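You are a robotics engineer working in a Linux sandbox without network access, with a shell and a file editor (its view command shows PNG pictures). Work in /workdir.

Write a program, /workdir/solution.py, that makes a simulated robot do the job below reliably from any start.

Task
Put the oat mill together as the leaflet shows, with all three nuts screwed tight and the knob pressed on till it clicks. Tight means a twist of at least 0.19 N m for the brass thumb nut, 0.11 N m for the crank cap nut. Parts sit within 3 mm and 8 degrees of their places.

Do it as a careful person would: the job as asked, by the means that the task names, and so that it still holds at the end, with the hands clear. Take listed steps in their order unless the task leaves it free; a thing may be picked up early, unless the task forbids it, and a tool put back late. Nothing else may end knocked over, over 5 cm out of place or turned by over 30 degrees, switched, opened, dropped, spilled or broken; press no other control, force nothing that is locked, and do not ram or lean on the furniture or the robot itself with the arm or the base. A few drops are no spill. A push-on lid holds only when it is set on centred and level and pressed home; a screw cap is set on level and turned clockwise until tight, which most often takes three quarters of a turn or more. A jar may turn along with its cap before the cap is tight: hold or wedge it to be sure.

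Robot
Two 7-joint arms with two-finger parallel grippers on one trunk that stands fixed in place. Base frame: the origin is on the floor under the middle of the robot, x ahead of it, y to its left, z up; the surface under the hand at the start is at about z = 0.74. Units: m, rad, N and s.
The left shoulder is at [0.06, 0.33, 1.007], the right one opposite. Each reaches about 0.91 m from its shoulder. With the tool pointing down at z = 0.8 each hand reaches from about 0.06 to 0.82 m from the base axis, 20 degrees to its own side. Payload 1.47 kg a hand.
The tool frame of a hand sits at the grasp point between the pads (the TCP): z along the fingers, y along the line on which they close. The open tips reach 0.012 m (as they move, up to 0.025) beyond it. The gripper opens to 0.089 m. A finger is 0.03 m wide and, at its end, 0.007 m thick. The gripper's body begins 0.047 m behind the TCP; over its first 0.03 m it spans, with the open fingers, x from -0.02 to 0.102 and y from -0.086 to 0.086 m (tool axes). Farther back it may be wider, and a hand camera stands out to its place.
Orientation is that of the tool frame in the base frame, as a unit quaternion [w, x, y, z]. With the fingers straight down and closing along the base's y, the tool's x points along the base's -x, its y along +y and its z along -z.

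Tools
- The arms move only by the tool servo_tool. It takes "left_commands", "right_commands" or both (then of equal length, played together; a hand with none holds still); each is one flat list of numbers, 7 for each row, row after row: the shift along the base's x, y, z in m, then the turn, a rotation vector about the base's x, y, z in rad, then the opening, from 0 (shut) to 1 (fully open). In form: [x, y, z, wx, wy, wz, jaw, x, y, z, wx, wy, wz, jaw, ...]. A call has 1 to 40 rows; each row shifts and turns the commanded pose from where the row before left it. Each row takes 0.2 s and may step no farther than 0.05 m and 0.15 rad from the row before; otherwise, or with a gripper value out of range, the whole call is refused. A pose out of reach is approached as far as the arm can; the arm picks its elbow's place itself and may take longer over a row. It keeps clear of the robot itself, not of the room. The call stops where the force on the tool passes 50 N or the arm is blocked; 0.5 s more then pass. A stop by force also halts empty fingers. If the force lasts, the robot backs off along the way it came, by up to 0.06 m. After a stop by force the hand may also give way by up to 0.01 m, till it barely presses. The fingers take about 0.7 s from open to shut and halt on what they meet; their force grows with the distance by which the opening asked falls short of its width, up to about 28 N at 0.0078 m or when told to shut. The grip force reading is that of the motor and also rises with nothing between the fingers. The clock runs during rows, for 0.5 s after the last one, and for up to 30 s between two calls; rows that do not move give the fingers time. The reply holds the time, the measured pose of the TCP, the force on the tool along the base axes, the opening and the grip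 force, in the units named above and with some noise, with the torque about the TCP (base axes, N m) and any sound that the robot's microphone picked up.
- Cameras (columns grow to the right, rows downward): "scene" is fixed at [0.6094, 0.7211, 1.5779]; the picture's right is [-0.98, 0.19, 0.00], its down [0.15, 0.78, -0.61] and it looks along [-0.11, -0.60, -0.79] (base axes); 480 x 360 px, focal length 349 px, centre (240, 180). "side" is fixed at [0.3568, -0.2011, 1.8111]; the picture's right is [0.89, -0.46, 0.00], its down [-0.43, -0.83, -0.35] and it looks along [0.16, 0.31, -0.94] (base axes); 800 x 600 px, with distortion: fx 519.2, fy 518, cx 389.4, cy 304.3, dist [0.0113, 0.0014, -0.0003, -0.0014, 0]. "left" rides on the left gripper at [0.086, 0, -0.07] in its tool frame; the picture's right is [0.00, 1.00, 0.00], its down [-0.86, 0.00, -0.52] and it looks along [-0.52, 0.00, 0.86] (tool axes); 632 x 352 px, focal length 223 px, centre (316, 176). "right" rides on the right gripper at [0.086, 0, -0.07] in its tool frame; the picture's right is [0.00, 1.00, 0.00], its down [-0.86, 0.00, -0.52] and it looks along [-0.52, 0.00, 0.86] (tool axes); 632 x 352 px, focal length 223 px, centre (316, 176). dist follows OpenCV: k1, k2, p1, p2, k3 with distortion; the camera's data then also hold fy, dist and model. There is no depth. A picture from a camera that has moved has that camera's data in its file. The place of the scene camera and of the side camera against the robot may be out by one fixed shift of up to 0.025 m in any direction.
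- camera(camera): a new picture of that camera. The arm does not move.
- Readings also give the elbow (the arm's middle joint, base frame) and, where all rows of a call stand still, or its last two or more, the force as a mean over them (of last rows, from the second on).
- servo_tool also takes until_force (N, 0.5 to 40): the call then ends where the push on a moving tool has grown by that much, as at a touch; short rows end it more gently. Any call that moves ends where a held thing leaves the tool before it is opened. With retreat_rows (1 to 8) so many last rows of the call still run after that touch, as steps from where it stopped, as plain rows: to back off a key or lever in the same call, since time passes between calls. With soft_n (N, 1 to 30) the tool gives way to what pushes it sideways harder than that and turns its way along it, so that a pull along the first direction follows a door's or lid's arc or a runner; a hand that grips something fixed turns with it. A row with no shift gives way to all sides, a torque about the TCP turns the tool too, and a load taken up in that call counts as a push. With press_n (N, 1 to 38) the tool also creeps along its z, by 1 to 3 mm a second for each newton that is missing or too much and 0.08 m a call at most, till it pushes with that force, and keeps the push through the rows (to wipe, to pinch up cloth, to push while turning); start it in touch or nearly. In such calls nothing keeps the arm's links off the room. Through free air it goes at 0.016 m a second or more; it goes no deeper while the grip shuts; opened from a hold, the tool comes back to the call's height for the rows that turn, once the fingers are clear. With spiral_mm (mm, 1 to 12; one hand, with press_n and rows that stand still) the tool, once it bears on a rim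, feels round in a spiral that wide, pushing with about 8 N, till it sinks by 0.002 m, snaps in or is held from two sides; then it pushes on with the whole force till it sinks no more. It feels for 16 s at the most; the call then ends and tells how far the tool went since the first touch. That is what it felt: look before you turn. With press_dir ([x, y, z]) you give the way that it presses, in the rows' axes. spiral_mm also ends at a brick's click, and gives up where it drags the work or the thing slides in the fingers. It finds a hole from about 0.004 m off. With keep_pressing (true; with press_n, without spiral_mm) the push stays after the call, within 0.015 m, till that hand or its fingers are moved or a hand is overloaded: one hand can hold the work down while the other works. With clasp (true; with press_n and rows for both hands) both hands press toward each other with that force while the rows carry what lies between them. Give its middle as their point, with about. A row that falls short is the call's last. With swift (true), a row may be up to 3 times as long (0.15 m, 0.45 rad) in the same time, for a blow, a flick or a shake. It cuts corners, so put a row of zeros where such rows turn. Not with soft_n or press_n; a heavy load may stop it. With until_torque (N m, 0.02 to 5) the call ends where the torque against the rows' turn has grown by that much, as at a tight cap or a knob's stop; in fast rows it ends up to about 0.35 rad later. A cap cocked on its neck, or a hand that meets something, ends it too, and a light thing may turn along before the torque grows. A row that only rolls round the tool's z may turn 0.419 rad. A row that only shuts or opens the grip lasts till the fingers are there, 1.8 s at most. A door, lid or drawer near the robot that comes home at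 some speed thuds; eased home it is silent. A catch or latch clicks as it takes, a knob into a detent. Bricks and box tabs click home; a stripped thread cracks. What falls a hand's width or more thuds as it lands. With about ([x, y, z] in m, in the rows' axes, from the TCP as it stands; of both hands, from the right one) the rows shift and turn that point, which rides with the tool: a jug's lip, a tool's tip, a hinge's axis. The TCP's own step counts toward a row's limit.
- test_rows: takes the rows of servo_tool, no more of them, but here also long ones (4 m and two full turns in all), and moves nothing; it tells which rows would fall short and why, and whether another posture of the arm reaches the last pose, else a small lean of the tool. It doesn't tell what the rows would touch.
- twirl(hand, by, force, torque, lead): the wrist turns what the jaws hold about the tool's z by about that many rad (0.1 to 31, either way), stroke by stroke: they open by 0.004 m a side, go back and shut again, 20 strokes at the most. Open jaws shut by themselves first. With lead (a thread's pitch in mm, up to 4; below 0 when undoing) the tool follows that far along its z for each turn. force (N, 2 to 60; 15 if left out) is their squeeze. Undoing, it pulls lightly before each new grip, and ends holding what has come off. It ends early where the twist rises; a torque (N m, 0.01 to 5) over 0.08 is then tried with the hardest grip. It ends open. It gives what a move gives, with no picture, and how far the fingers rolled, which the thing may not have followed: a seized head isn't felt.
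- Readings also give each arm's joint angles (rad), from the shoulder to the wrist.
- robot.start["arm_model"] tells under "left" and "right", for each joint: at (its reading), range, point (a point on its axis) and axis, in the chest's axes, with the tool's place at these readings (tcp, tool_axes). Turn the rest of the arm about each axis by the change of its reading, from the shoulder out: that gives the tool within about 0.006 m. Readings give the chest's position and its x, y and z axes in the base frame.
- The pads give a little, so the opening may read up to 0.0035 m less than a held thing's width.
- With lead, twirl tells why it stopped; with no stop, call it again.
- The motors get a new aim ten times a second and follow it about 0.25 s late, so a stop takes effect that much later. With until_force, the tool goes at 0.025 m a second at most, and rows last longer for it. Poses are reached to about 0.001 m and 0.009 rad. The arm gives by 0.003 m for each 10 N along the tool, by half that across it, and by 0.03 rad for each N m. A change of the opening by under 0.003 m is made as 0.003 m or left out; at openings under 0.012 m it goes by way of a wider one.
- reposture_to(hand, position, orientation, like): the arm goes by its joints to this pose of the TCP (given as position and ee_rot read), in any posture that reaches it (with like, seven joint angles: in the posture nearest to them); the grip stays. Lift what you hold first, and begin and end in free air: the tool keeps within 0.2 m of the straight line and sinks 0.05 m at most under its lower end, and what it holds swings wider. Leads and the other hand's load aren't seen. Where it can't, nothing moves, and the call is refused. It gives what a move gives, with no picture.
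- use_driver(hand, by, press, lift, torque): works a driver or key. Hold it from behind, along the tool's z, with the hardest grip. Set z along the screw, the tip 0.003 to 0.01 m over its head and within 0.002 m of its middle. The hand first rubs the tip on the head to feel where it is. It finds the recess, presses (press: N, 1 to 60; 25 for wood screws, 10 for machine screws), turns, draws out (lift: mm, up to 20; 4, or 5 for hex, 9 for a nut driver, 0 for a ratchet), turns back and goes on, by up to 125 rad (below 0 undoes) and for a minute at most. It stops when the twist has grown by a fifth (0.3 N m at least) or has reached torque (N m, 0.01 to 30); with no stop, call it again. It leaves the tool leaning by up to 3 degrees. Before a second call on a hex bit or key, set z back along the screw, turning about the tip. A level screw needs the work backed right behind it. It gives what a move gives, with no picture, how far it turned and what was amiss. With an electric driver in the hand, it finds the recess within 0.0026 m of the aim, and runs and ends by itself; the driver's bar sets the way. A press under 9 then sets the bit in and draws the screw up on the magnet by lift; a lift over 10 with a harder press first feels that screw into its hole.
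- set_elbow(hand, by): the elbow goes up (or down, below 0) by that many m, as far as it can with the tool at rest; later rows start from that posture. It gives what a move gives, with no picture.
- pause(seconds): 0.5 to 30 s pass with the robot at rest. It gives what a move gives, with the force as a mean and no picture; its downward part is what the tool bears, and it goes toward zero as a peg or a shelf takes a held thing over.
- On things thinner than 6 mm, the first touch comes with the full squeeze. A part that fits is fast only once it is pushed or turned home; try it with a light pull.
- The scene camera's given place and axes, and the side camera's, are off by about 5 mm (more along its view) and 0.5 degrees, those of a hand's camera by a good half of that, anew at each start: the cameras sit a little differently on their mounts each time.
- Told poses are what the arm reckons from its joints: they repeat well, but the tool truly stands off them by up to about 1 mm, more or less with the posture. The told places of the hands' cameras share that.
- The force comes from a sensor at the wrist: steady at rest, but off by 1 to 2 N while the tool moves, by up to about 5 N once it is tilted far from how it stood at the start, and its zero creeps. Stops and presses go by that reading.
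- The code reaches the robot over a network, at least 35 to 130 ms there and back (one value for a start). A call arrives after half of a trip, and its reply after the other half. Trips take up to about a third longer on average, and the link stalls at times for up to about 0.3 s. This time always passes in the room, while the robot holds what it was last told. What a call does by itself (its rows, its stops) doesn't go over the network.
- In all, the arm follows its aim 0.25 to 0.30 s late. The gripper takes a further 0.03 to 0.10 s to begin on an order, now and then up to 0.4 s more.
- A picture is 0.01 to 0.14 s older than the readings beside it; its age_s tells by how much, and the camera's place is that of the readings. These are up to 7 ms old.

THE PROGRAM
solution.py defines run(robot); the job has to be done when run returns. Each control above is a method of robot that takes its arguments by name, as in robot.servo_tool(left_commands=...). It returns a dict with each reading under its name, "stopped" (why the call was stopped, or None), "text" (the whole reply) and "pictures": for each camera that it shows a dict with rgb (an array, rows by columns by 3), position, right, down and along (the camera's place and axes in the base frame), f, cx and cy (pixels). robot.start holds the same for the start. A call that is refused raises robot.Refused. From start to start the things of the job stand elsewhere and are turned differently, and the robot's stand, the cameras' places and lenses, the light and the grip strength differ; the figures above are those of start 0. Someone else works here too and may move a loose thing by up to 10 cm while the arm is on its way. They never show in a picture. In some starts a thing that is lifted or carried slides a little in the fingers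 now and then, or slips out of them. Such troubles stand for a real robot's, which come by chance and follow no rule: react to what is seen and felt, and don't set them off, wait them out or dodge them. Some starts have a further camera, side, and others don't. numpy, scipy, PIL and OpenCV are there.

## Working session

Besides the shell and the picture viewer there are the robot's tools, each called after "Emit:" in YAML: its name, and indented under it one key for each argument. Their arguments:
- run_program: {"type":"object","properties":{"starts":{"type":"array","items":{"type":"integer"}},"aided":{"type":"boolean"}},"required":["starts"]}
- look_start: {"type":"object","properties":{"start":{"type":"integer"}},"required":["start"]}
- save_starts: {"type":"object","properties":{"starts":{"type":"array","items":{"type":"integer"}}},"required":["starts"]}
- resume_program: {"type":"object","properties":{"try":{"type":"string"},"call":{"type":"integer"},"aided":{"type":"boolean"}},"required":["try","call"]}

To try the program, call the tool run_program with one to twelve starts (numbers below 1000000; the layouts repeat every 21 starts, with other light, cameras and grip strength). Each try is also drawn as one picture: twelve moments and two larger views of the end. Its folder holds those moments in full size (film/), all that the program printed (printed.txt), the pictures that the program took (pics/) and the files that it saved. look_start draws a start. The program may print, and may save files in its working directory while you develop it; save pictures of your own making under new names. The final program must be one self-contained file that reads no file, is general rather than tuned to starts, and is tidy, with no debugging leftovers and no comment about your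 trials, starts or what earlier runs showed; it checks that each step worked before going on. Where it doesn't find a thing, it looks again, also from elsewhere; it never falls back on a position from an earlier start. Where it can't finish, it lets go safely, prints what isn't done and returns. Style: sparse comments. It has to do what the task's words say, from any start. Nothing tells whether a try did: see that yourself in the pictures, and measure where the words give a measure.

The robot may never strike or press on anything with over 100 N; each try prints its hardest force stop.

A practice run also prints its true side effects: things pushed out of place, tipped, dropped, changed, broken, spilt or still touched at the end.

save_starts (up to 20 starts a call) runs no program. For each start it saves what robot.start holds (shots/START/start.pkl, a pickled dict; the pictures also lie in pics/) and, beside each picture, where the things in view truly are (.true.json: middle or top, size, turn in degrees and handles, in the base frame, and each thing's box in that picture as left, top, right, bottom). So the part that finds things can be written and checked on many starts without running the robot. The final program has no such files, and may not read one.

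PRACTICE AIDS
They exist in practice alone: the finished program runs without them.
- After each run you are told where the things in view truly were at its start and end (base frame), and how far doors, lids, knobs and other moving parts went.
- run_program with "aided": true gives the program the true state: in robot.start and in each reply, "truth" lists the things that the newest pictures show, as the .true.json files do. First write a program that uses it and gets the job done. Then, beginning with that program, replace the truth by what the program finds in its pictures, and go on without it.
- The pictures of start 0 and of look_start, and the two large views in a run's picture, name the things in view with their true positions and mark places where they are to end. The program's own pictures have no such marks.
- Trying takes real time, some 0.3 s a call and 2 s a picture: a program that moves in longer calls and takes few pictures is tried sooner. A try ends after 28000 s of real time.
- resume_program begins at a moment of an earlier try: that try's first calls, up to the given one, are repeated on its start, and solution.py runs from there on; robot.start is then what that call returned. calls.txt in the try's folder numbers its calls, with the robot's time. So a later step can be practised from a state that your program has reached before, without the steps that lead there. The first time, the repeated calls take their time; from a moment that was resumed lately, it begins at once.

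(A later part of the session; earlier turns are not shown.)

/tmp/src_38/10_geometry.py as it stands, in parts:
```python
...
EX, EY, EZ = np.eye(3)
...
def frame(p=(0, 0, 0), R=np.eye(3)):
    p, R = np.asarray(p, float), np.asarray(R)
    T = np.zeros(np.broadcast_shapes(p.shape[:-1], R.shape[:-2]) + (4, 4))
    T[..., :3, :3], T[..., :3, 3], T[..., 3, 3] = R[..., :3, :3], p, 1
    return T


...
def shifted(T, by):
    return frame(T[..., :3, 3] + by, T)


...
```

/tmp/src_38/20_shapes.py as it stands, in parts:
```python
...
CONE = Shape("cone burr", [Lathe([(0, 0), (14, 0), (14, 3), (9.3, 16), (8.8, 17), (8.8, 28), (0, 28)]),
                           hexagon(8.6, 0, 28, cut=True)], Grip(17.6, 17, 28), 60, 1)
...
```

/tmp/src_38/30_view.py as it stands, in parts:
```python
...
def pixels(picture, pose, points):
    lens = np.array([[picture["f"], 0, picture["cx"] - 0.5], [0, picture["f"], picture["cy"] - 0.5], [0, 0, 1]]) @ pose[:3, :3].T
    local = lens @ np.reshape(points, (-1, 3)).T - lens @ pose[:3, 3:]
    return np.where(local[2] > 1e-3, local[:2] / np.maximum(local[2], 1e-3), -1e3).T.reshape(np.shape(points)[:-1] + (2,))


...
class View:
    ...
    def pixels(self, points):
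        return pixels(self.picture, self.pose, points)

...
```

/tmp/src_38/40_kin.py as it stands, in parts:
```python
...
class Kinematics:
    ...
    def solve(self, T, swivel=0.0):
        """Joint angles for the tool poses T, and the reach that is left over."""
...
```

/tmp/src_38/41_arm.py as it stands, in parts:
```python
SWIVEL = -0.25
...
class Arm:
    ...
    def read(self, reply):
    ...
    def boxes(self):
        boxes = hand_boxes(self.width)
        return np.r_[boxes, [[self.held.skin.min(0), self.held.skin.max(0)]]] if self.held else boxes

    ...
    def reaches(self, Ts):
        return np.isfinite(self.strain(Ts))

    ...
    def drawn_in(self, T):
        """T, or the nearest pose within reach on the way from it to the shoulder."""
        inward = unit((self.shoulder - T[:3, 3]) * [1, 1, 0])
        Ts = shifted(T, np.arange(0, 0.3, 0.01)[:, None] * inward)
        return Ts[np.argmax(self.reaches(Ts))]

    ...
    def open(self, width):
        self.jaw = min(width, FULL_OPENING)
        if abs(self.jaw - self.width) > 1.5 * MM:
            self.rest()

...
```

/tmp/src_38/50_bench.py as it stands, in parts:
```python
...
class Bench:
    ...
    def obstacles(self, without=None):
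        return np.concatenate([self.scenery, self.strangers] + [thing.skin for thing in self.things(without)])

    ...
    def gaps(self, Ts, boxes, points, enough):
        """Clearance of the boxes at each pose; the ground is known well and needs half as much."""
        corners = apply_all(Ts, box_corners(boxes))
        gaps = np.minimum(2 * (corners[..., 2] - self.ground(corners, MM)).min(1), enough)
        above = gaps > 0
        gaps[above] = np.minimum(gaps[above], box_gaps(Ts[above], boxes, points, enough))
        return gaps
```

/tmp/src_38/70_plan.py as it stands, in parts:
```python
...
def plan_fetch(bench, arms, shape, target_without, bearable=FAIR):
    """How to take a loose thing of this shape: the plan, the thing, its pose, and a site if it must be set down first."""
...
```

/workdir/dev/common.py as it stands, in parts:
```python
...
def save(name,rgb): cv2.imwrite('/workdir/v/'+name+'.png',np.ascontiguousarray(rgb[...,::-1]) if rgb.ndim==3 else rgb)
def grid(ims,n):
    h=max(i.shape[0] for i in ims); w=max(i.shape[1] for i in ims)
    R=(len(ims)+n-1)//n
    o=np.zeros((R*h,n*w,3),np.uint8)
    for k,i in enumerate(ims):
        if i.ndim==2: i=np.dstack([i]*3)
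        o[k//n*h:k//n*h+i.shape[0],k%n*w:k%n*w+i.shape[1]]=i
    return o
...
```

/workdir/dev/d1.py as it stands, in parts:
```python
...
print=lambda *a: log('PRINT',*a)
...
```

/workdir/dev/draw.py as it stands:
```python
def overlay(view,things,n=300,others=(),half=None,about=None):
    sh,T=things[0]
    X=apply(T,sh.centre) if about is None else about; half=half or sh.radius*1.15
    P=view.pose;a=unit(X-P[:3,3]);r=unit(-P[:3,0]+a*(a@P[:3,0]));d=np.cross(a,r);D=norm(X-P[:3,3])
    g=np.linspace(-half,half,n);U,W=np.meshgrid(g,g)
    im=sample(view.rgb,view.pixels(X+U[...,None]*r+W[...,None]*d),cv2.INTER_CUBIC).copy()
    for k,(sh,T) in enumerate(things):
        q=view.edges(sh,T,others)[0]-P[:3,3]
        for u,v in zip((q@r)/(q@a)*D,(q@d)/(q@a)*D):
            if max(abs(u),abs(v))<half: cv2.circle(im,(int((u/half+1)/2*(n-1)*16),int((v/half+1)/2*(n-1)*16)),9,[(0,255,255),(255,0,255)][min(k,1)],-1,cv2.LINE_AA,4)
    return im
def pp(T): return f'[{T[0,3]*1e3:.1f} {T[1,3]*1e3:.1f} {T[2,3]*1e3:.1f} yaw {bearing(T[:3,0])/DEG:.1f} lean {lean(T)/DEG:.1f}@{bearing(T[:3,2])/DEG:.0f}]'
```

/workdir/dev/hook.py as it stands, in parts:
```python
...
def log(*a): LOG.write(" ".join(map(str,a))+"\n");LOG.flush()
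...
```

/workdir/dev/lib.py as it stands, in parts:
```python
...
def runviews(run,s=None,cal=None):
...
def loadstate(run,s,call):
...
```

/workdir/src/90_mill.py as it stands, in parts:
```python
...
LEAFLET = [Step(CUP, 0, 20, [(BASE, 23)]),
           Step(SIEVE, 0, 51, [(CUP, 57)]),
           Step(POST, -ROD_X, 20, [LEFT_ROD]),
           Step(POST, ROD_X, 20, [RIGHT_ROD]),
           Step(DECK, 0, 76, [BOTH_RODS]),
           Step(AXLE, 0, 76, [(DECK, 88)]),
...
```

Emit:
run_program:
  starts: [118,119,120,121,122,123,124,125,127,131,133,134]

```text
start 118: the program ran to its end; ended at 2378 s after 1168 calls; force stops 0; side effects: none; picture: runs/038_start118/film.png
truly, at the start (base frame, m): flour cup middle [0.329, -0.095, 0.767], turned -21.0 degrees; flour sieve middle [0.316, 0.406, 0.756], turned -25.0 degrees; spacer post middle [0.357, 0.269, 0.777], turned 148.0 degrees; spacer post middle [0.672, 0.381, 0.768], turned -1.0 degrees; spacer post middle [0.532, 0.3, 0.777], turned -90.0 degrees; spacer post middle [0.527, 0.396, 0.777], turned -114.0 degrees; burr deck middle [0.374, 0.074, 0.759], turned 92.0 degrees; mill axle middle [0.532, -0.125, 0.806], turned -90.0 degrees; cone burr middle [0.648, -0.217, 0.754], turned 10.0 degrees; ring burr middle [0.585, 0.25, 0.76], turned 5.0 degrees; mill hopper middle [0.445, 0.476, 0.761], turned -106.0 degrees; mill bridge middle [0.303, 0.04, 0.755], turned -90.0 degrees; mill crank middle [0.532, -0.349, 0.752], turned -16.0 degrees; brass thumb nut middle [0.306, -0.246, 0.757], turned 73.0 degrees; brass thumb nut middle [0.494, -0.192, 0.757], turned 79.0 degrees; crank cap nut middle [0.442, -0.265, 0.758], turned -90.0 degrees
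truly, at the end (base frame, m): flour cup middle [0.483, 0.039, 0.787], turned -132.0 degrees; flour sieve middle [0.483, 0.038, 0.809], turned -82.0 degrees; spacer post middle [0.483, -0.026, 0.797], turned -85.0 degrees; spacer post middle [0.482, 0.105, 0.865], turned -3.0 degrees; spacer post middle [0.482, 0.106, 0.797], turned 70.0 degrees; spacer post middle [0.482, -0.027, 0.865], turned 92.0 degrees; burr deck middle [0.482, 0.039, 0.835], turned -90.0 degrees; mill axle middle [0.482, 0.039, 0.882], turned -151.0 degrees; cone burr middle [0.482, 0.04, 0.854], turned 28.0 degrees; ring burr middle [0.482, 0.039, 0.848], turned -89.0 degrees; mill hopper middle [0.483, 0.04, 0.866], turned 39.0 degrees; mill bridge middle [0.482, 0.04, 0.899], turned 90.0 degrees; mill crank middle [0.482, 0.002, 0.924], turned -91.0 degrees; brass thumb nut middle [0.482, -0.026, 0.913], turned 8.0 degrees; brass thumb nut middle [0.482, 0.106, 0.913], turned -151.0 degrees; crank cap nut middle [0.483, 0.039, 0.938], turned 9.0 degrees

start 119: the program ran to its end; ended at 2079 s after 1011 calls; force stops 0; side effects: none; picture: runs/038_start119/film.png
truly, at the start (base frame, m): flour cup middle [0.453, 0.328, 0.767], turned -30.0 degrees; flour sieve middle [0.705, 0.453, 0.756], turned -103.0 degrees; spacer post middle [0.481, 0.529, 0.748], turned 166.0 degrees; spacer post middle [0.524, 0.401, 0.777], turned 77.0 degrees; spacer post middle [0.632, 0.4, 0.777], turned -90.0 degrees; spacer post middle [0.588, 0.42, 0.777], turned -71.0 degrees; burr deck middle [0.475, 0.14, 0.759], turned -90.0 degrees; mill axle middle [0.632, -0.025, 0.806], turned -90.0 degrees; cone burr middle [0.51, 0.009, 0.763], turned -124.0 degrees; ring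 burr middle [0.579, 0.312, 0.76], turned 10.0 degrees; mill hopper middle [0.586, 0.561, 0.761], turned -159.0 degrees; mill bridge middle [0.39, -0.056, 0.755], turned -90.0 degrees; mill crank middle [0.684, 0.048, 0.761], turned -86.0 degrees; brass thumb nut middle [0.674, 0.276, 0.757], turned -110.0 degrees; brass thumb nut middle [0.353, 0.06, 0.748], turned 133.0 degrees; crank cap nut middle [0.542, -0.165, 0.758], turned -90.0 degrees
truly, at the end (base frame, m): flour cup middle [0.585, 0.142, 0.787], turned -64.0 degrees; flour sieve middle [0.586, 0.142, 0.809], turned -41.0 degrees; spacer post middle [0.586, 0.076, 0.865], turned -165.0 degrees; spacer post middle [0.586, 0.076, 0.797], turned 42.0 degrees; spacer post middle [0.583, 0.208, 0.865], turned 91.0 degrees; spacer post middle [0.583, 0.208, 0.797], turned -61.0 degrees; burr deck middle [0.584, 0.142, 0.835], turned -89.0 degrees; mill axle middle [0.584, 0.142, 0.882], turned -28.0 degrees; cone burr middle [0.584, 0.142, 0.854], turned -87.0 degrees; ring burr middle [0.584, 0.142, 0.848], turned -89.0 degrees; mill hopper middle [0.584, 0.142, 0.866], turned -7.0 degrees; mill bridge middle [0.584, 0.142, 0.899], turned 92.0 degrees; mill crank middle [0.586, 0.104, 0.924], turned -88.0 degrees; brass thumb nut middle [0.583, 0.208, 0.913], turned 178.0 degrees; brass thumb nut middle [0.586, 0.076, 0.913], turned -150.0 degrees; crank cap nut middle [0.584, 0.141, 0.938], turned 170.0 degrees

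start 120: the program ran to its end; ended at 1753 s after 871 calls; force stops 0; side effects: none; picture: runs/038_start120/film.png
truly, at the start (base frame, m): flour cup middle [0.77, 0.437, 0.767], turned 118.0 degrees; flour sieve middle [0.487, 0.219, 0.758], turned -79.0 degrees; spacer post middle [0.446, 0.379, 0.768], turned 95.0 degrees; spacer post middle [0.657, 0.487, 0.768], turned 59.0 degrees; spacer post middle [0.732, 0.35, 0.777], turned -90.0 degrees; spacer post middle [0.644, 0.53, 0.768], turned -124.0 degrees; burr deck middle [0.575, 0.09, 0.759], turned -90.0 degrees; mill axle middle [0.732, -0.075, 0.806], turned -90.0 degrees; cone burr middle [0.822, -0.136, 0.754], turned -23.0 degrees; ring burr middle [0.49, 0.433, 0.76], turned -83.0 degrees; mill hopper middle [0.579, 0.274, 0.77], turned -85.0 degrees; mill bridge middle [0.454, 0.019, 0.746], turned 85.0 degrees; mill crank middle [0.569, -0.134, 0.761], turned -81.0 degrees; brass thumb nut middle [0.587, -0.044, 0.757], turned 30.0 degrees; brass thumb nut middle [0.497, -0.137, 0.757], turned 165.0 degrees; crank cap nut middle [0.642, -0.215, 0.758], turned -90.0 degrees
truly, at the end (base frame, m): flour cup middle [0.683, 0.091, 0.787], turned 13.0 degrees; flour sieve middle [0.684, 0.092, 0.809], turned -59.0 degrees; spacer post middle [0.683, 0.157, 0.797], turned 104.0 degrees; spacer post middle [0.683, 0.024, 0.797], turned 9.0 degrees; spacer post middle [0.683, 0.157, 0.865], turned 67.0 degrees; spacer post middle [0.683, 0.025, 0.865], turned 117.0 degrees; burr deck middle [0.683, 0.091, 0.835], turned 90.0 degrees; mill axle middle [0.683, 0.091, 0.882], turned -151.0 degrees; cone burr middle [0.683, 0.091, 0.854], turned -32.0 degrees; ring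 burr middle [0.683, 0.091, 0.848], turned -90.0 degrees; mill hopper middle [0.683, 0.091, 0.866], turned -84.0 degrees; mill bridge middle [0.683, 0.091, 0.899], turned -90.0 degrees; mill crank middle [0.682, 0.053, 0.924], turned -91.0 degrees; brass thumb nut middle [0.683, 0.157, 0.913], turned 110.0 degrees; brass thumb nut middle [0.683, 0.025, 0.913], turned 134.0 degrees; crank cap nut middle [0.683, 0.09, 0.938], turned 35.0 degrees

start 121: the program ran to its end; ended at 1903 s after 968 calls; force stops 0; side effects: none; picture: runs/038_start121/film.png
truly, at the start (base frame, m): flour cup middle [0.527, 0.422, 0.758], turned -34.0 degrees; flour sieve middle [0.484, 0.177, 0.758], turned -112.0 degrees; spacer post middle [0.589, 0.281, 0.777], turned 84.0 degrees; spacer post middle [0.723, 0.119, 0.761], turned 99.0 degrees; spacer post middle [0.632, 0.25, 0.777], turned -90.0 degrees; spacer post middle [0.78, 0.23, 0.768], turned 173.0 degrees; burr deck middle [0.475, -0.01, 0.759], turned -90.0 degrees; mill axle middle [0.632, -0.175, 0.806], turned -90.0 degrees; cone burr middle [0.698, -0.427, 0.754], turned 172.0 degrees; ring burr middle [0.698, 0.348, 0.757], turned -28.0 degrees; mill hopper middle [0.388, 0.347, 0.767], turned 7.0 degrees; mill bridge middle [0.403, -0.01, 0.755], turned -90.0 degrees; mill crank middle [0.419, -0.279, 0.761], turned -176.0 degrees; brass thumb nut middle [0.354, -0.176, 0.748], turned -74.0 degrees; brass thumb nut middle [0.521, -0.276, 0.757], turned -173.0 degrees; crank cap nut middle [0.542, -0.315, 0.758], turned -90.0 degrees
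truly, at the end (base frame, m): flour cup middle [0.583, -0.01, 0.787], turned 131.0 degrees; flour sieve middle [0.584, -0.011, 0.809], turned -94.0 degrees; spacer post middle [0.582, -0.076, 0.797], turned 173.0 degrees; spacer post middle [0.583, -0.076, 0.865], turned 80.0 degrees; spacer post middle [0.582, 0.055, 0.865], turned -64.0 degrees; spacer post middle [0.583, 0.055, 0.797], turned -105.0 degrees; burr deck middle [0.583, -0.01, 0.835], turned -90.0 degrees; mill axle middle [0.582, -0.011, 0.882], turned -91.0 degrees; cone burr middle [0.583, -0.01, 0.854], turned -144.0 degrees; ring burr middle [0.583, -0.011, 0.848], turned -91.0 degrees; mill hopper middle [0.584, -0.011, 0.866], turned 124.0 degrees; mill bridge middle [0.582, -0.01, 0.899], turned 89.0 degrees; mill crank middle [0.581, -0.048, 0.924], turned -91.0 degrees; brass thumb nut middle [0.582, -0.076, 0.913], turned 2.0 degrees; brass thumb nut middle [0.582, 0.056, 0.913], turned -43.0 degrees; crank cap nut middle [0.582, -0.011, 0.938], turned 49.0 degrees

start 122: the program ran to its end; ended at 1819 s after 937 calls; force stops 0; side effects: none; picture: runs/038_start122/film.png
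truly, at the start (base frame, m): flour cup middle [0.401, 0.171, 0.767], turned 43.0 degrees; flour sieve middle [0.735, 0.38, 0.749], turned 134.0 degrees; spacer post middle [0.736, 0.274, 0.768], turned 19.0 degrees; spacer post middle [0.614, 0.111, 0.777], turned -41.0 degrees; spacer post middle [0.632, 0.25, 0.777], turned -90.0 degrees; spacer post middle [0.388, 0.233, 0.777], turned 6.0 degrees; burr deck middle [0.475, -0.01, 0.759], turned -90.0 degrees; mill axle middle [0.632, -0.175, 0.806], turned -90.0 degrees; cone burr middle [0.796, -0.239, 0.754], turned -145.0 degrees; ring burr middle [0.442, 0.334, 0.76], turned -172.0 degrees; mill hopper middle [0.584, 0.415, 0.761], turned 1.0 degrees; mill bridge middle [0.382, 0.004, 0.755], turned -64.0 degrees; mill crank middle [0.384, -0.142, 0.757], turned 176.0 degrees; brass thumb nut middle [0.349, -0.235, 0.748], turned 33.0 degrees; brass thumb nut middle [0.695, -0.343, 0.757], turned -50.0 degrees; crank cap nut middle [0.542, -0.315, 0.758], turned -90.0 degrees
truly, at the end (base frame, m): flour cup middle [0.582, -0.01, 0.787], turned -102.0 degrees; flour sieve middle [0.581, -0.011, 0.809], turned -90.0 degrees; spacer post middle [0.582, -0.077, 0.797], turned 112.0 degrees; spacer post middle [0.582, 0.055, 0.865], turned -41.0 degrees; spacer post middle [0.582, 0.056, 0.797], turned 11.0 degrees; spacer post middle [0.582, -0.077, 0.865], turned -84.0 degrees; burr deck middle [0.583, -0.011, 0.835], turned 90.0 degrees; mill axle middle [0.582, -0.011, 0.882], turned -28.0 degrees; cone burr middle [0.583, -0.011, 0.854], turned -88.0 degrees; ring burr middle [0.583, -0.011, 0.848], turned -92.0 degrees; mill hopper middle [0.583, -0.01, 0.866], turned -179.0 degrees; mill bridge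 middle [0.582, -0.011, 0.899], turned -90.0 degrees; mill crank middle [0.583, -0.049, 0.924], turned -88.0 degrees; brass thumb nut middle [0.582, -0.076, 0.913], turned 112.0 degrees; brass thumb nut middle [0.582, 0.056, 0.913], turned 81.0 degrees; crank cap nut middle [0.582, -0.012, 0.938], turned 11.0 degrees

start 123: the program ran to its end; ended at 539 s after 367 calls; force stops 0; side effects: none; picture: runs/038_start123/film.png
truly, at the start (base frame, m): flour cup middle [0.463, -0.158, 0.765], turned -163.0 degrees; flour sieve middle [0.458, 0.253, 0.754], turned 75.0 degrees; spacer post middle [0.793, 0.291, 0.777], turned -78.0 degrees; spacer post middle [0.701, 0.223, 0.777], turned 1.0 degrees; spacer post middle [0.732, 0.25, 0.777], turned -90.0 degrees; spacer post middle [0.543, 0.263, 0.777], turned -94.0 degrees; burr deck middle [0.575, -0.01, 0.759], turned -90.0 degrees; mill axle middle [0.732, -0.175, 0.806], turned -90.0 degrees; cone burr middle [0.663, -0.445, 0.754], turned -170.0 degrees; ring burr middle [0.671, 0.322, 0.76], turned -36.0 degrees; mill hopper middle [0.597, 0.172, 0.77], turned -173.0 degrees; mill bridge middle [0.457, 0.058, 0.746], turned -86.0 degrees; mill crank middle [0.573, -0.158, 0.761], turned 99.0 degrees; brass thumb nut middle [0.627, -0.25, 0.757], turned -148.0 degrees; brass thumb nut middle [0.796, -0.249, 0.757], turned 171.0 degrees; crank cap nut middle [0.642, -0.315, 0.758], turned -90.0 degrees
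truly, at the end (base frame, m): flour cup middle [0.683, -0.01, 0.787], turned 76.0 degrees; flour sieve middle [0.683, -0.011, 0.809], turned -141.0 degrees; spacer post middle [0.793, 0.291, 0.777], turned -78.0 degrees; spacer post middle [0.682, -0.076, 0.797], turned -68.0 degrees; spacer post middle [0.722, -0.132, 0.757], turned -97.0 degrees; spacer post middle [0.682, 0.055, 0.797], turned 17.0 degrees; burr deck middle [0.682, -0.01, 0.835], turned -90.0 degrees; mill axle middle [0.682, -0.01, 0.882], turned -91.0 degrees; cone burr middle [0.663, -0.445, 0.754], turned -170.0 degrees; ring burr middle [0.671, 0.322, 0.76], turned -36.0 degrees; mill hopper middle [0.597, 0.172, 0.77], turned -173.0 degrees; mill bridge middle [0.457, 0.058, 0.746], turned -86.0 degrees; mill crank middle [0.573, -0.158, 0.761], turned 99.0 degrees; brass thumb nut middle [0.627, -0.25, 0.757], turned -148.0 degrees; brass thumb nut middle [0.796, -0.249, 0.757], turned 171.0 degrees; crank cap nut middle [0.642, -0.315, 0.758], turned -90.0 degrees

start 124: the program ran to its end; ended at 3312 s after 1563 calls; force stops 0; side effects: none; picture: runs/038_start124/film.png
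truly, at the start (base frame, m): flour cup middle [0.533, 0.386, 0.767], turned 118.0 degrees; flour sieve middle [0.429, 0.202, 0.758], turned 75.0 degrees; spacer post middle [0.454, 0.32, 0.777], turned 47.0 degrees; spacer post middle [0.488, 0.227, 0.777], turned -106.0 degrees; spacer post middle [0.682, 0.3, 0.777], turned -90.0 degrees; spacer post middle [0.647, 0.314, 0.777], turned 142.0 degrees; burr deck middle [0.525, 0.04, 0.759], turned -90.0 degrees; mill axle middle [0.682, -0.125, 0.806], turned -90.0 degrees; cone burr middle [0.437, -0.14, 0.763], turned -80.0 degrees; ring burr middle [0.599, 0.474, 0.751], turned 12.0 degrees; mill hopper middle [0.762, 0.382, 0.766], turned 121.0 degrees; mill bridge middle [0.453, 0.04, 0.755], turned -90.0 degrees; mill crank middle [0.474, -0.263, 0.761], turned -139.0 degrees; brass thumb nut middle [0.731, -0.111, 0.757], turned -52.0 degrees; brass thumb nut middle [0.735, -0.317, 0.757], turned 129.0 degrees; crank cap nut middle [0.592, -0.265, 0.758], turned -90.0 degrees
truly, at the end (base frame, m): flour cup middle [0.633, 0.039, 0.787], turned 93.0 degrees; flour sieve middle [0.633, 0.039, 0.809], turned -42.0 degrees; spacer post middle [0.632, 0.106, 0.797], turned 154.0 degrees; spacer post middle [0.682, 0.3, 0.777], turned -90.0 degrees; spacer post middle [0.647, 0.314, 0.777], turned 142.0 degrees; burr deck middle [0.632, 0.04, 0.835], turned 90.0 degrees; mill axle middle [0.666, -0.12, 0.764], turned 158.0 degrees; cone burr middle [0.437, -0.14, 0.763], turned -80.0 degrees; ring burr middle [0.599, 0.474, 0.751], turned 12.0 degrees; mill hopper middle [0.762, 0.382, 0.766], turned 121.0 degrees; mill bridge middle [0.453, 0.04, 0.755], turned -90.0 degrees; mill crank middle [0.474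, -0.263, 0.761], turned -139.0 degrees; brass thumb nut middle [0.731, -0.111, 0.757], turned -52.0 degrees; brass thumb nut middle [0.735, -0.317, 0.757], turned 129.0 degrees; crank cap nut middle [0.592, -0.265, 0.758], turned -90.0 degrees; crank knob middle [0.706, -0.237, 0.762], turned -40.0 degrees

start 125: the program ran to its end; ended at 1702 s after 878 calls; force stops 0; side effects: none; picture: runs/038_start125/film.png
truly, at the start (base frame, m): flour cup middle [0.644, 0.143, 0.767], turned -113.0 degrees; flour sieve middle [0.554, 0.365, 0.754], turned 30.0 degrees; spacer post middle [0.779, 0.142, 0.777], turned -45.0 degrees; spacer post middle [0.515, 0.169, 0.777], turned -137.0 degrees; spacer post middle [0.732, 0.25, 0.777], turned -90.0 degrees; spacer post middle [0.463, 0.123, 0.768], turned 163.0 degrees; burr deck middle [0.575, -0.01, 0.759], turned -90.0 degrees; mill axle middle [0.732, -0.175, 0.806], turned -90.0 degrees; cone burr middle [0.529, -0.302, 0.763], turned 179.0 degrees; ring burr middle [0.654, 0.29, 0.76], turned -125.0 degrees; mill hopper middle [0.699, 0.4, 0.761], turned -157.0 degrees; mill bridge middle [0.503, -0.01, 0.755], turned -90.0 degrees; mill crank middle [0.732, -0.344, 0.761], turned -24.0 degrees; brass thumb nut middle [0.595, -0.324, 0.757], turned -64.0 degrees; brass thumb nut middle [0.774, -0.049, 0.757], turned 158.0 degrees; crank cap nut middle [0.642, -0.315, 0.758], turned -90.0 degrees
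truly, at the end (base frame, m): flour cup middle [0.682, -0.008, 0.787], turned -89.0 degrees; flour sieve middle [0.682, -0.009, 0.809], turned 162.0 degrees; spacer post middle [0.682, -0.076, 0.865], turned -1.0 degrees; spacer post middle [0.682, 0.056, 0.797], turned -152.0 degrees; spacer post middle [0.682, 0.056, 0.865], turned -18.0 degrees; spacer post middle [0.683, -0.075, 0.797], turned 162.0 degrees; burr deck middle [0.683, -0.009, 0.835], turned 90.0 degrees; mill axle middle [0.682, -0.01, 0.882], turned -90.0 degrees; cone burr middle [0.682, -0.01, 0.854], turned -91.0 degrees; ring burr middle [0.683, -0.01, 0.848], turned 90.0 degrees; mill hopper middle [0.683, -0.011, 0.866], turned -157.0 degrees; mill bridge middle [0.682, -0.01, 0.899], turned 90.0 degrees; mill crank middle [0.682, -0.048, 0.924], turned -90.0 degrees; brass thumb nut middle [0.682, 0.056, 0.913], turned -154.0 degrees; brass thumb nut middle [0.682, -0.076, 0.913], turned 131.0 degrees; crank cap nut middle [0.682, -0.01, 0.938], turned -131.0 degrees

start 127: the program ran to its end; ended at 2973 s after 1792 calls; force stops 0; side effects: none; picture: runs/038_start127/film.png
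truly, at the start (base frame, m): flour cup middle [0.733, 0.047, 0.767], turned 136.0 degrees; flour sieve middle [0.761, 0.294, 0.754], turned 21.0 degrees; spacer post middle [0.835, 0.24, 0.768], turned -75.0 degrees; spacer post middle [0.477, 0.234, 0.777], turned -101.0 degrees; spacer post middle [0.682, 0.25, 0.777], turned -90.0 degrees; spacer post middle [0.554, 0.243, 0.777], turned -110.0 degrees; burr deck middle [0.469, 0.085, 0.759], turned 89.0 degrees; mill axle middle [0.682, -0.175, 0.806], turned -90.0 degrees; cone burr middle [0.723, -0.076, 0.763], turned -88.0 degrees; ring burr middle [0.645, 0.146, 0.76], turned -177.0 degrees; mill hopper middle [0.476, 0.342, 0.77], turned 7.0 degrees; mill bridge middle [0.399, -0.017, 0.746], turned 88.0 degrees; mill crank middle [0.522, -0.247, 0.761], turned -101.0 degrees; brass thumb nut middle [0.558, -0.162, 0.757], turned -105.0 degrees; brass thumb nut middle [0.861, -0.269, 0.748], turned 17.0 degrees; crank cap nut middle [0.592, -0.315, 0.758], turned -90.0 degrees
truly, at the end (base frame, m): flour cup middle [0.632, -0.01, 0.787], turned -136.0 degrees; flour sieve middle [0.632, -0.009, 0.809], turned 24.0 degrees; spacer post middle [0.632, -0.076, 0.865], turned -25.0 degrees; spacer post middle [0.632, 0.056, 0.797], turned -64.0 degrees; spacer post middle [0.632, 0.056, 0.865], turned 90.0 degrees; spacer post middle [0.632, -0.076, 0.797], turned -131.0 degrees; burr deck middle [0.632, -0.009, 0.835], turned -90.0 degrees; mill axle middle [0.632, -0.009, 0.882], turned 24.0 degrees; cone burr middle [0.632, -0.009, 0.854], turned -96.0 degrees; ring burr middle [0.633, -0.009, 0.848], turned -90.0 degrees; mill hopper middle [0.632, -0.009, 0.866], turned -5.0 degrees; mill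 bridge middle [0.483, -0.076, 0.761], turned -95.0 degrees; mill crank middle [0.521, -0.247, 0.761], turned -100.0 degrees; brass thumb nut middle [0.558, -0.162, 0.757], turned -105.0 degrees; brass thumb nut middle [0.861, -0.269, 0.748], turned 17.0 degrees; crank cap nut middle [0.592, -0.315, 0.758], turned -90.0 degrees

start 131: the program ran to its end; ended at 2161 s after 1062 calls; force stops 1, the hardest at 50 N; side effects: none; picture: runs/038_start131/film.png
truly, at the start (base frame, m): flour cup middle [0.493, 0.388, 0.767], turned -16.0 degrees; flour sieve middle [0.589, 0.396, 0.758], turned -174.0 degrees; spacer post middle [0.761, 0.346, 0.777], turned -160.0 degrees; spacer post middle [0.727, 0.49, 0.768], turned 59.0 degrees; spacer post middle [0.732, 0.3, 0.777], turned -90.0 degrees; spacer post middle [0.566, 0.266, 0.777], turned -48.0 degrees; burr deck middle [0.575, 0.04, 0.759], turned -90.0 degrees; mill axle middle [0.732, -0.125, 0.806], turned -90.0 degrees; cone burr middle [0.608, -0.367, 0.754], turned -110.0 degrees; ring burr middle [0.656, 0.283, 0.76], turned 123.0 degrees; mill hopper middle [0.568, 0.188, 0.77], turned 80.0 degrees; mill bridge middle [0.503, 0.04, 0.755], turned -90.0 degrees; mill crank middle [0.571, -0.125, 0.761], turned -90.0 degrees; brass thumb nut middle [0.729, -0.317, 0.757], turned -121.0 degrees; brass thumb nut middle [0.436, -0.001, 0.748], turned 39.0 degrees; crank cap nut middle [0.642, -0.265, 0.758], turned -90.0 degrees
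truly, at the end (base frame, m): flour cup middle [0.683, 0.041, 0.787], turned 141.0 degrees; flour sieve middle [0.683, 0.041, 0.809], turned 34.0 degrees; spacer post middle [0.682, 0.107, 0.865], turned 21.0 degrees; spacer post middle [0.682, -0.025, 0.865], turned -75.0 degrees; spacer post middle [0.683, 0.106, 0.797], turned -90.0 degrees; spacer post middle [0.683, -0.025, 0.797], turned 74.0 degrees; burr deck middle [0.683, 0.04, 0.835], turned -90.0 degrees; mill axle middle [0.683, 0.04, 0.882], turned -92.0 degrees; cone burr middle [0.683, 0.04, 0.854], turned -31.0 degrees; ring burr middle [0.683, 0.04, 0.848], turned -90.0 degrees; mill hopper middle [0.683, 0.04, 0.866], turned 69.0 degrees; mill bridge middle [0.682, 0.04, 0.899], turned 90.0 degrees; mill crank middle [0.682, 0.003, 0.924], turned -92.0 degrees; brass thumb nut middle [0.682, -0.026, 0.913], turned 121.0 degrees; brass thumb nut middle [0.682, 0.106, 0.913], turned -36.0 degrees; crank cap nut middle [0.683, 0.04, 0.938], turned 179.0 degrees

start 133: the program ran to its end; ended at 2130 s after 1042 calls; force stops 0; side effects: none; picture: runs/038_start133/film.png
truly, at the start (base frame, m): flour cup middle [0.497, 0.344, 0.767], turned 57.0 degrees; flour sieve middle [0.598, 0.469, 0.754], turned -154.0 degrees; spacer post middle [0.773, 0.498, 0.768], turned -155.0 degrees; spacer post middle [0.494, 0.491, 0.768], turned 83.0 degrees; spacer post middle [0.682, 0.35, 0.777], turned -90.0 degrees; spacer post middle [0.526, 0.251, 0.777], turned 150.0 degrees; burr deck middle [0.521, -0.052, 0.759], turned -96.0 degrees; mill axle middle [0.682, -0.075, 0.806], turned -90.0 degrees; cone burr middle [0.545, -0.228, 0.763], turned -33.0 degrees; ring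 burr middle [0.606, 0.301, 0.76], turned 154.0 degrees; mill hopper middle [0.825, 0.38, 0.761], turned 64.0 degrees; mill bridge middle [0.432, -0.123, 0.755], turned -103.0 degrees; mill crank middle [0.423, 0.076, 0.755], turned 130.0 degrees; brass thumb nut middle [0.728, -0.257, 0.757], turned 26.0 degrees; brass thumb nut middle [0.57, -0.319, 0.748], turned 48.0 degrees; crank cap nut middle [0.592, -0.215, 0.758], turned -90.0 degrees
truly, at the end (base frame, m): flour cup middle [0.632, 0.089, 0.787], turned -174.0 degrees; flour sieve middle [0.631, 0.089, 0.809], turned 165.0 degrees; spacer post middle [0.632, 0.023, 0.797], turned 134.0 degrees; spacer post middle [0.632, 0.023, 0.865], turned 122.0 degrees; spacer post middle [0.632, 0.155, 0.865], turned -39.0 degrees; spacer post middle [0.632, 0.156, 0.797], turned 61.0 degrees; burr deck middle [0.633, 0.09, 0.835], turned 90.0 degrees; mill axle middle [0.632, 0.089, 0.882], turned -29.0 degrees; cone burr middle [0.633, 0.09, 0.854], turned 31.0 degrees; ring burr middle [0.633, 0.09, 0.848], turned 91.0 degrees; mill hopper middle [0.632, 0.09, 0.866], turned 9.0 degrees; mill bridge middle [0.632, 0.09, 0.899], turned 90.0 degrees; mill crank middle [0.633, 0.052, 0.924], turned -89.0 degrees; brass thumb nut middle [0.632, 0.024, 0.913], turned -37.0 degrees; brass thumb nut middle [0.632, 0.156, 0.913], turned 179.0 degrees; crank cap nut middle [0.632, 0.089, 0.938], turned 77.0 degrees

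start 134: the program ran to its end; ended at 2756 s after 1390 calls; force stops 0; side effects: none; picture: runs/038_start134/film.png
truly, at the start (base frame, m): flour cup middle [0.411, 0.132, 0.764], turned -176.0 degrees; flour sieve middle [0.544, 0.407, 0.756], turned 45.0 degrees; spacer post middle [0.552, -0.083, 0.777], turned 173.0 degrees; spacer post middle [0.433, 0.38, 0.777], turned 6.0 degrees; spacer post middle [0.682, 0.3, 0.777], turned -90.0 degrees; spacer post middle [0.404, 0.293, 0.768], turned -55.0 degrees; burr deck middle [0.525, 0.04, 0.759], turned -90.0 degrees; mill axle middle [0.682, -0.125, 0.806], turned -90.0 degrees; cone burr middle [0.724, -0.067, 0.763], turned 135.0 degrees; ring burr middle [0.732, 0.108, 0.76], turned 45.0 degrees; mill hopper middle [0.489, 0.287, 0.77], turned -32.0 degrees; mill bridge middle [0.434, -0.035, 0.755], turned -90.0 degrees; mill crank middle [0.447, -0.247, 0.767], turned 58.0 degrees; brass thumb nut middle [0.588, -0.389, 0.748], turned 31.0 degrees; brass thumb nut middle [0.409, -0.164, 0.748], turned -79.0 degrees; crank cap nut middle [0.592, -0.265, 0.758], turned -90.0 degrees
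truly, at the end (base frame, m): flour cup middle [0.411, 0.132, 0.764], turned -176.0 degrees; flour sieve middle [0.544, 0.407, 0.756], turned 45.0 degrees; spacer post middle [0.552, -0.083, 0.777], turned 173.0 degrees; spacer post middle [0.433, 0.38, 0.777], turned 6.0 degrees; spacer post middle [0.682, 0.3, 0.777], turned -90.0 degrees; spacer post middle [0.404, 0.293, 0.768], turned -55.0 degrees; burr deck middle [0.525, 0.04, 0.759], turned -90.0 degrees; mill axle middle [0.682, -0.125, 0.806], turned -90.0 degrees; cone burr middle [0.724, -0.067, 0.763], turned 135.0 degrees; ring burr middle [0.732, 0.108, 0.76], turned 45.0 degrees; mill hopper middle [0.489, 0.287, 0.77], turned -32.0 degrees; mill bridge middle [0.434, -0.035, 0.755], turned -90.0 degrees; mill crank middle [0.447, -0.247, 0.767], turned 58.0 degrees; brass thumb nut middle [0.588, -0.389, 0.748], turned 31.0 degrees; brass thumb nut middle [0.409, -0.164, 0.748], turned -79.0 degrees; crank cap nut middle [0.592, -0.265, 0.758], turned -90.0 degrees
```

```bash
cd /workdir; dev/sm 038 2>&1 | sed 's/found-knob_[0-9.]*\/8.° //' | cut -c1-620
```

```text
118(13): found-flour_sieve_1.30/21° found-hopper_1.59/0° found-knob_0.99/62° found-spacer_post_0.92/0° slid4:0.66/0.75 p4#280x2 found-knob_0.99/62° [5#320 knob has been moved.] [5#333 axle slipped out of fingers.] found-axle_0.89/92° via5#437 found-axle_1.23/91° found-axle_1.17/91° [5#503 fingers missed axle.] p11#729x4 [14#851 crank slipped out of fingers.] found-crank_1.30/90° via14#890 found-crank_1.25/90° via14#944 found-crank_1.30/13° p14#1012x5 p16#1135x1 [16#1166 The mill is assembled.] cpu530
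119(14): found-cone_burr_1.22/1° found-flour_sieve_1.21/19° found-spacer_post_0.72/89° p3#234x3 p4#271x2 p5#309x3 slid6:0.52/0.61 p6#350x6 [6#365 cone burr does not go in.] onmill [7#390 hand cannot get there.] slid7:0.59/0.75 [7#424 hand cannot get there.] p9#535x3 slid10:0.68/0.74 p10#576x7 p11#628x1 p12#660x4 [14#745 crank slipped out of fingers.] found-crank_1.05/91° found-cap_nut_1.11/0° via14#784 slid14:0.64/0.71 found-crank_1.30/14° p15#892x1 [16#1010 The mill is assembled.] cpu357
120(15): p3#204x4 p4#244x14 found-cone_burr_1.18/1° [6#348 fingers missed cone burr.] p7#406x8 [7#428 ring burr does not go in.] onmill p9#498x4 p10#537x3 p11#583x4 p12#625x4 [16#870 The mill is assembled.] cpu161
121(16): found-spacer_post_0.76/61° found-flour_sieve_1.38/0° [1#180 flour sieve has been moved.] p2#229x3 p3#266x3 p4#302x1 p7#406x2 p9#476x3 via10#488 p10#536x4 slid10:0.75/0.77 p10#547x1 [11#576 bridge slipped out of fingers.] found-bridge_1.06/0° p11#618x4 via14#719 found-crank_1.29/14° [14#746 fingers missed crank.] via14#746 found-crank_1.41/14° p14#816x5 slid16:0.57/0.61 [16#966 The mill is assembled.] cpu205
122(17): found-crank_1.15/20° p4#245x8 p10#455x2 p11#494x40 [11#625 bridge does not go in.] p12#702x1 p13#745x2 [16#935 The mill is assembled.] cpu229
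123(18): p2#204x2 [3#235 spacer post slipped out of fingers.] found-spacer_post_1.04/88° p3#287x4 p4#324x2 [6#364 there is no room over cone burr.] [6#364 there is no room over cone burr.] [6#364 there is no room over cone burr.] [6#364 there is no room over cone burr.] [6#364 there is no room over cone burr.] [6#364 there is no room over cone burr.] [6#364 there is no room over cone burr.] [6#364 there is no room over cone burr.] [6#364 Stopped: there is no room over cone burr] cpu94
124(19): p3#208x2 p4#243x1 slid5:0.62/0.70 [5#265 axle slipped out of fingers.] [5#339 axle is nowhere to be seen.] found-crank_1.27/14° [5#526 axle is nowhere to be seen.] [5#749 axle is nowhere to be seen.] [5#918 axle is nowhere to be seen.] [5#1081 axle is nowhere to be seen.] [5#1244 axle is nowhere to be seen.] [5#1397 axle is nowhere to be seen.] [5#1561 Stopped: axle is nowhere to be seen] cpu1414
125(20): p2#185x3 p4#250x6 slid5:0.64/0.73 p5#302x3 p11#506x16 p12#587x1 p13#634x5 via14#663 found-crank_1.32/13° [16#876 The mill is assembled.] cpu186
127(1): found-flour_sieve_1.28/15° slid3:0.57/0.68 [7#328 hand cannot get there.] p7#381x4 [11#497 bridge slipped out of fingers.] found-bridge_1.06/90° via11#509 found-bridge_1.00/89° via11#553 found-bridge_1.00/90° via11#594 found-bridge_1.11/89° via11#636 slid11:0.63/0.59 found-bridge_0.75/90° [11#674 no good hold on bridge.] via11#674 slid11:0.63/0.65 found-bridge_1.03/89° via11#717 found-bridge_1.09/90° via11#752 slid11:0.60/0.60 found-bridge_1.06/90° via11#796 found-bridge_1.03/89° [11#834 no good hold on bridge.] via11#834 found-bridge_1.08/90° via11#873 slid11:0.63/0.57 found-bridge_0.73/89° via11#912 fou
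131(5): p3#224x1 found-burr_deck_1.15/0° [4#260 burr deck has been moved.] p4#281x5 slid4:0.66/0.79 p4#297x4 p9#463x2 p12#617x3 via16#793 found-knob_1.05/84° [16#830 fingers missed knob.] via16#843 found-knob_1.07/84° [16#880 fingers missed knob.] via16#893 found-knob_1.06/83° [16#930 fingers missed knob.] via16#943 found-knob_1.25/85° [16#1061 The mill is assembled.] cpu247
133(7): found-crank_1.26/89° [1#158 flour sieve slipped out of fingers.] found-flour_sieve_1.41/0° p3#247x1 slid4:0.65/0.76 p4#280x1 [6#337 cone burr slipped out of fingers.] found-cone_burr_1.14/0° [7#391 hand cannot get there.] p12#593x3 p13#641x19 via14#710 found-crank_1.21/14° [16#878 knob slipped out of fingers.] found-knob_1.21/84° p16#951x20 [16#1000 knob does not go in.] onmill [16#1041 The mill is assembled.] cpu407
134(8): found-flour_sieve_1.26/20° [0#224 flour cup is nowhere to be seen.] [0#355 flour cup is nowhere to be seen.] [0#510 flour cup is nowhere to be seen.] [0#665 flour cup is nowhere to be seen.] [0#808 flour cup is nowhere to be seen.] [0#939 flour cup is nowhere to be seen.] [0#1094 flour cup is nowhere to be seen.] [0#1257 flour cup is nowhere to be seen.] [0#1388 Stopped: flour cup is nowhere to be seen] cpu891
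```

```bash
cd /workdir; grep "PLAN cone" runs/038_start123/log.txt </dev/null | head -1 | cut -c1-150; grep "PLAN bridge" runs/038_start127/log.txt </dev/null | sed -n 2,4p | cut -c1-180; dev/lg 038 127 519 536 150 | grep -v repos </dev/stdin | tail -9; grep "SEARCH" runs/038_start134/log.txt </dev/null | sed -n 1,7p | cut -c1-190;  grep "SEARCH.*axle" runs/038_start124/log.txt </dev/null | sed -n 1,4p | cut -c1-190; cd dev; cat > q8.py <<'E'
from lib import *
import re
c=int(re.search(r'STEP 6 cone burr call (\d+)',open('/workdir/runs/038_start123/log.txt').read())[1])
J=loadstate(38,123,c);b=J.bench
p,th,pose,site=plan_fetch(b,J.arms,CONE,functools.partial(J.site,LEAFLET[6]));arm=p.arm
T=pose@p.grasp@frame(-.06*EZ)
Ts=np.array([arm.drawn_in(shifted(T,r*EZ)) for r in np.arange(0,.25,.03)]);pts=b.obstacles()
print(pp(T),arm.reaches(Ts),b.gaps(Ts,arm.boxes(),pts,.012).round(3));print(arm.kinematics.solve(np.array([pose@p.grasp,T,Ts[-1]]),SWIVEL),arm.kinematics.limits.T)
E
python q8.py
```

```text
PLAN cone burr [661.6 -445.0 738.6 yaw -172.6 lean 0.0@24] cost 2.2 right pitch 25 w 18+16  cpu 91
PLAN bridge [417.7 -17.9 752.8 yaw 84.5 lean 89.5@175] cost 10.3 right pitch 89 w 12+16 VIA [499.6 -18.5 763.9 yaw -35.5 lean 49.2@55] cpu 126
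PLAN bridge [504.1 -12.5 761.6 yaw 144.8 lean 89.9@55] cost 3.5 left pitch 90 w 12+16 VIA [499.8 179.4 764.1 yaw 24.7 lean 49.5@-65] cpu 134
PLAN bridge [506.8 162.0 761.4 yaw 24.7 lean 89.9@115] cost 3.6 left pitch 90 w 12+16 VIA [477.6 -4.4 763.9 yaw -95.3 lean 49.5@-5] cpu 141
 #523 847s r servo 7 [ 0. 0. 30.] -> [411.7 -20. 806.6] F [-0.5 0. -1.1] w12.0
 load [-7.5 -5.9 23.2 yaw -179.9 lean 90.8@90] v158 ag 0.64/0.70
 #525 848s r servo 2 [ 0. 0. 49.8] -> [411. -20. 856.2] F [-0.8 0. -1.1] w12.0
 #529 855s r servo 5 [ 57.1 40.4 -50. ] -> [490.1 -25.5 805.6] F [-0.1 0.2 -0.8] w12.0
 load [-7.4 -5.9 23.2 yaw 180.0 lean 90.8@90] v159 ag 0.67/0.70
 #531 859s r servo 18 [ 0.2 -0.1 -24. ] uf3} -> [490.2 -25.3 783. ] F [-0.2 0.1 -0.9] w12.0 M [ 0.03 0. -0.02]
 #532 861s r servo 3 [0. 0. 0.] -> [490.4 -25.6 782.1] F [-0.2 0.1 -0.5] w21.6
 #533 862s r servo 5 [ 0. 0. 30.] -> [490.4 -25.5 812.7] F [-0.1 0.1 -0.5] w21.6
 #534 864s r servo 3 [0. 0. 0.] -> [490.5 -25.5 812.6] F [-0.2 0.1 -0.4] w88.4
SEARCH v0:26 None  flou 0.48[489 287 774] flou 0.48[489 287 774] knob 1.18[ 509 -265  762]
SEARCH v26:32 [ 0.51 -0.27  0.74] ['flour cup', 'flour sieve', 'knob']
SEARCH v32:38 [0.54 0.41 0.74] ['flour cup', 'flour sieve'] flou 0.73[595 126 778] flou 0.62[432 152 780] flou 0.61[433 168 778]
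SEARCH v38:44 [0.6  0.13 0.74] ['flour cup']
SEARCH v44:50 [0.43 0.15 0.74] ['flour cup']
SEARCH v50:56 [0.49 0.29 0.74] ['flour cup']
SEARCH v56:82 None ['flour cup'] flou 0.47[489 286 774] flou 0.47[490 287 773]
SEARCH v79:85 [ 0.68 -0.13  0.74] ['axle']
SEARCH v85:111 None ['axle']
SEARCH v117:123 [0.63 0.04 0.74] ['axle'] axle 0.60[691 -95 754] axle 0.60[ 520 -211  806]
SEARCH v123:129 [ 0.69 -0.1   0.74] ['axle']
[642.2 -475.2 829.2 yaw 57.4 lean 155.0@57] [ True  True  True  True  True  True  True  True  True] [-0.002  0.002 -0.002  0.002 -0.002  0.002 -0.002  0.002 -0.002]
(array([[ 0.0004,  0.7108, -0.3889,  1.7038,  0.9344,  0.8783, -1.9494],
       [ 0.0008,  0.6001, -0.4505,  1.7264,  0.8602,  0.9696, -1.9148],
       [ 0.0285,  0.401 , -0.5826,  1.3543,  0.6577,  1.4501, -1.5983]]), array([0.1321, 0.1365, 0.072 ])) [[-3.0543 -2.0246 -3.0543 -0.0524 -3.0543 -1.6581 -3.0543]
 [ 3.0543  2.0595  3.0543  3.1591  3.0543  3.1067  3.0543]]
```

```bash
cd /workdir; sed -n 78,117p src/50_bench.py; cd dev; cat > q9.py <<'E'
from lib import *
import re
def crop(v,p,h=70):
    x,y=np.int32(v.pixels(np.array([p]))[0]);im=cv2.copyMakeBorder(v.rgb,200,200,200,200,0)
    return cv2.resize(im[y+200-h:y+200+h,x+200-h:x+200+h],(280,280),interpolation=cv2.INTER_CUBIC)
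V=runviews(38,124)[0];ims=[crop(V[i],(.666,-.12,.764),90) for i in (79,82)];del V
V=runviews(38,134)[0];ims+=[crop(V[i],(.411,.132,.764),80) for i in (44,46,48)]
save('a',grid(ims,5))
J=loadstate(38,123,364);b=J.bench;P=b.scenery[b.scenery[:,2]>.9];print(len(P),np.unique(P[:,:2].round(2),axis=0)[::3].tolist()[:30])
E
python q9.py
```

```text
        self.table = self.board.pose[2, 3] + BOARD.box[0, 2]
        self.threads = [Thing(shape, self.base.pose) for shape in THREADS.values()]
        self.loose, self.fitted, self.failed_grasps = [], [], []

        local = lattice((-1, -0.5), (1, 0.6), 0.005) + BOARD.box[0, 2] * EZ
        points = apply(self.board.pose, local)
        self.extent = BOARD.box[:, :2] * 1.25
        green = vote(views, (norm(self.tints(view)[..., ::2]) < 0.06 for view in views), points) > 0.5
        floor = vote(views, (self.tints(view) @ [1, -0.1, -1] for view in views), points)
        top = local[largest(green | self.on_board(points, 0.01))]
        self.extent = np.array([top.min(0), top.max(0)])[:, :2]
        self.leaflet = find_leaflet(cloud[self.on_table(cloud) & (cloud[:, 2] > self.table + 0.03)], self.table)
        self.scenery = np.concatenate([apply(self.board.pose, BOARD.creases), *self.walls(local[..., 0], floor)])
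        self.strangers = np.zeros((0, 3))

    def walls(self, across, floor):
        """A side of the table counts as walled unless the wooden floor shows beyond it."""
        for edge in self.extent[:, 0]:
            beyond = floor[(abs(across - 1.15 * edge) < 0.05) & (floor != 0)]
            if 4 * (beyond > 0.06).sum() <= len(beyond):
                wall = np.roll(lattice((-0.6, 0), (0.5, 0.6), 0.02), 1, -1).reshape(-1, 3)
                yield apply(self.board.pose, wall + edge * EX)

    def tints(self, view):
        """Redness, brightness and blueness of each pixel, as logarithms and against the table round the board."""
        points = apply(self.board.pose, lattice(BOARD.box[0] - 0.1, BOARD.box[1] + 0.1, 0.005))
        at = view.pixels(points[self.on_table(points) & ~self.on_board(points, 0.015)])
        shades = np.log(np.float32(view.smooth) / 100 + 8)
        shades[..., ::2] -= shades[..., 1:2]
        table = sample(shades, at)[sample(view.free, at) > 0]
        if len(table) > 500:
            view.camera.table_shade = np.median(table, axis=0)
        return shades - view.camera.table_shade

    def on_table(self, points, rim=0.0):
        local = (points - self.board.pose[:3, 3]) @ self.board.pose[:3, :2]
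        return ((local > self.extent[0] - rim) & (local < self.extent[1] + rim)).all(-1)

    def on_board(self, points, rim=0.0):
        local = abs((points - self.board.pose[:3, 3]) @ self.board.pose[:3, :2])Traceback (most recent call last):
  File "/workdir/dev/q9.py", line 9, in <module>
    J=loadstate(38,123,364);b=J.bench;P=b.scenery[b.scenery[:,2]>.9];print(len(P),np.unique(P[:,:2].round(2),axis=0)[::3].tolist()[:30])
  File "/workdir/dev/lib.py", line 52, in loadstate
    b,done,arms,model=Un(open(f'{rundir(run,s)}/state{call}.pkl','rb')).load()
                         ~~~~^^^^^^^^^^^^^^^^^^^^^^^^^^^^^^^^^^^^^^^^^
FileNotFoundError: [Errno 2] No such file or directory: '/workdir/runs/038_start123/state364.pkl'
```

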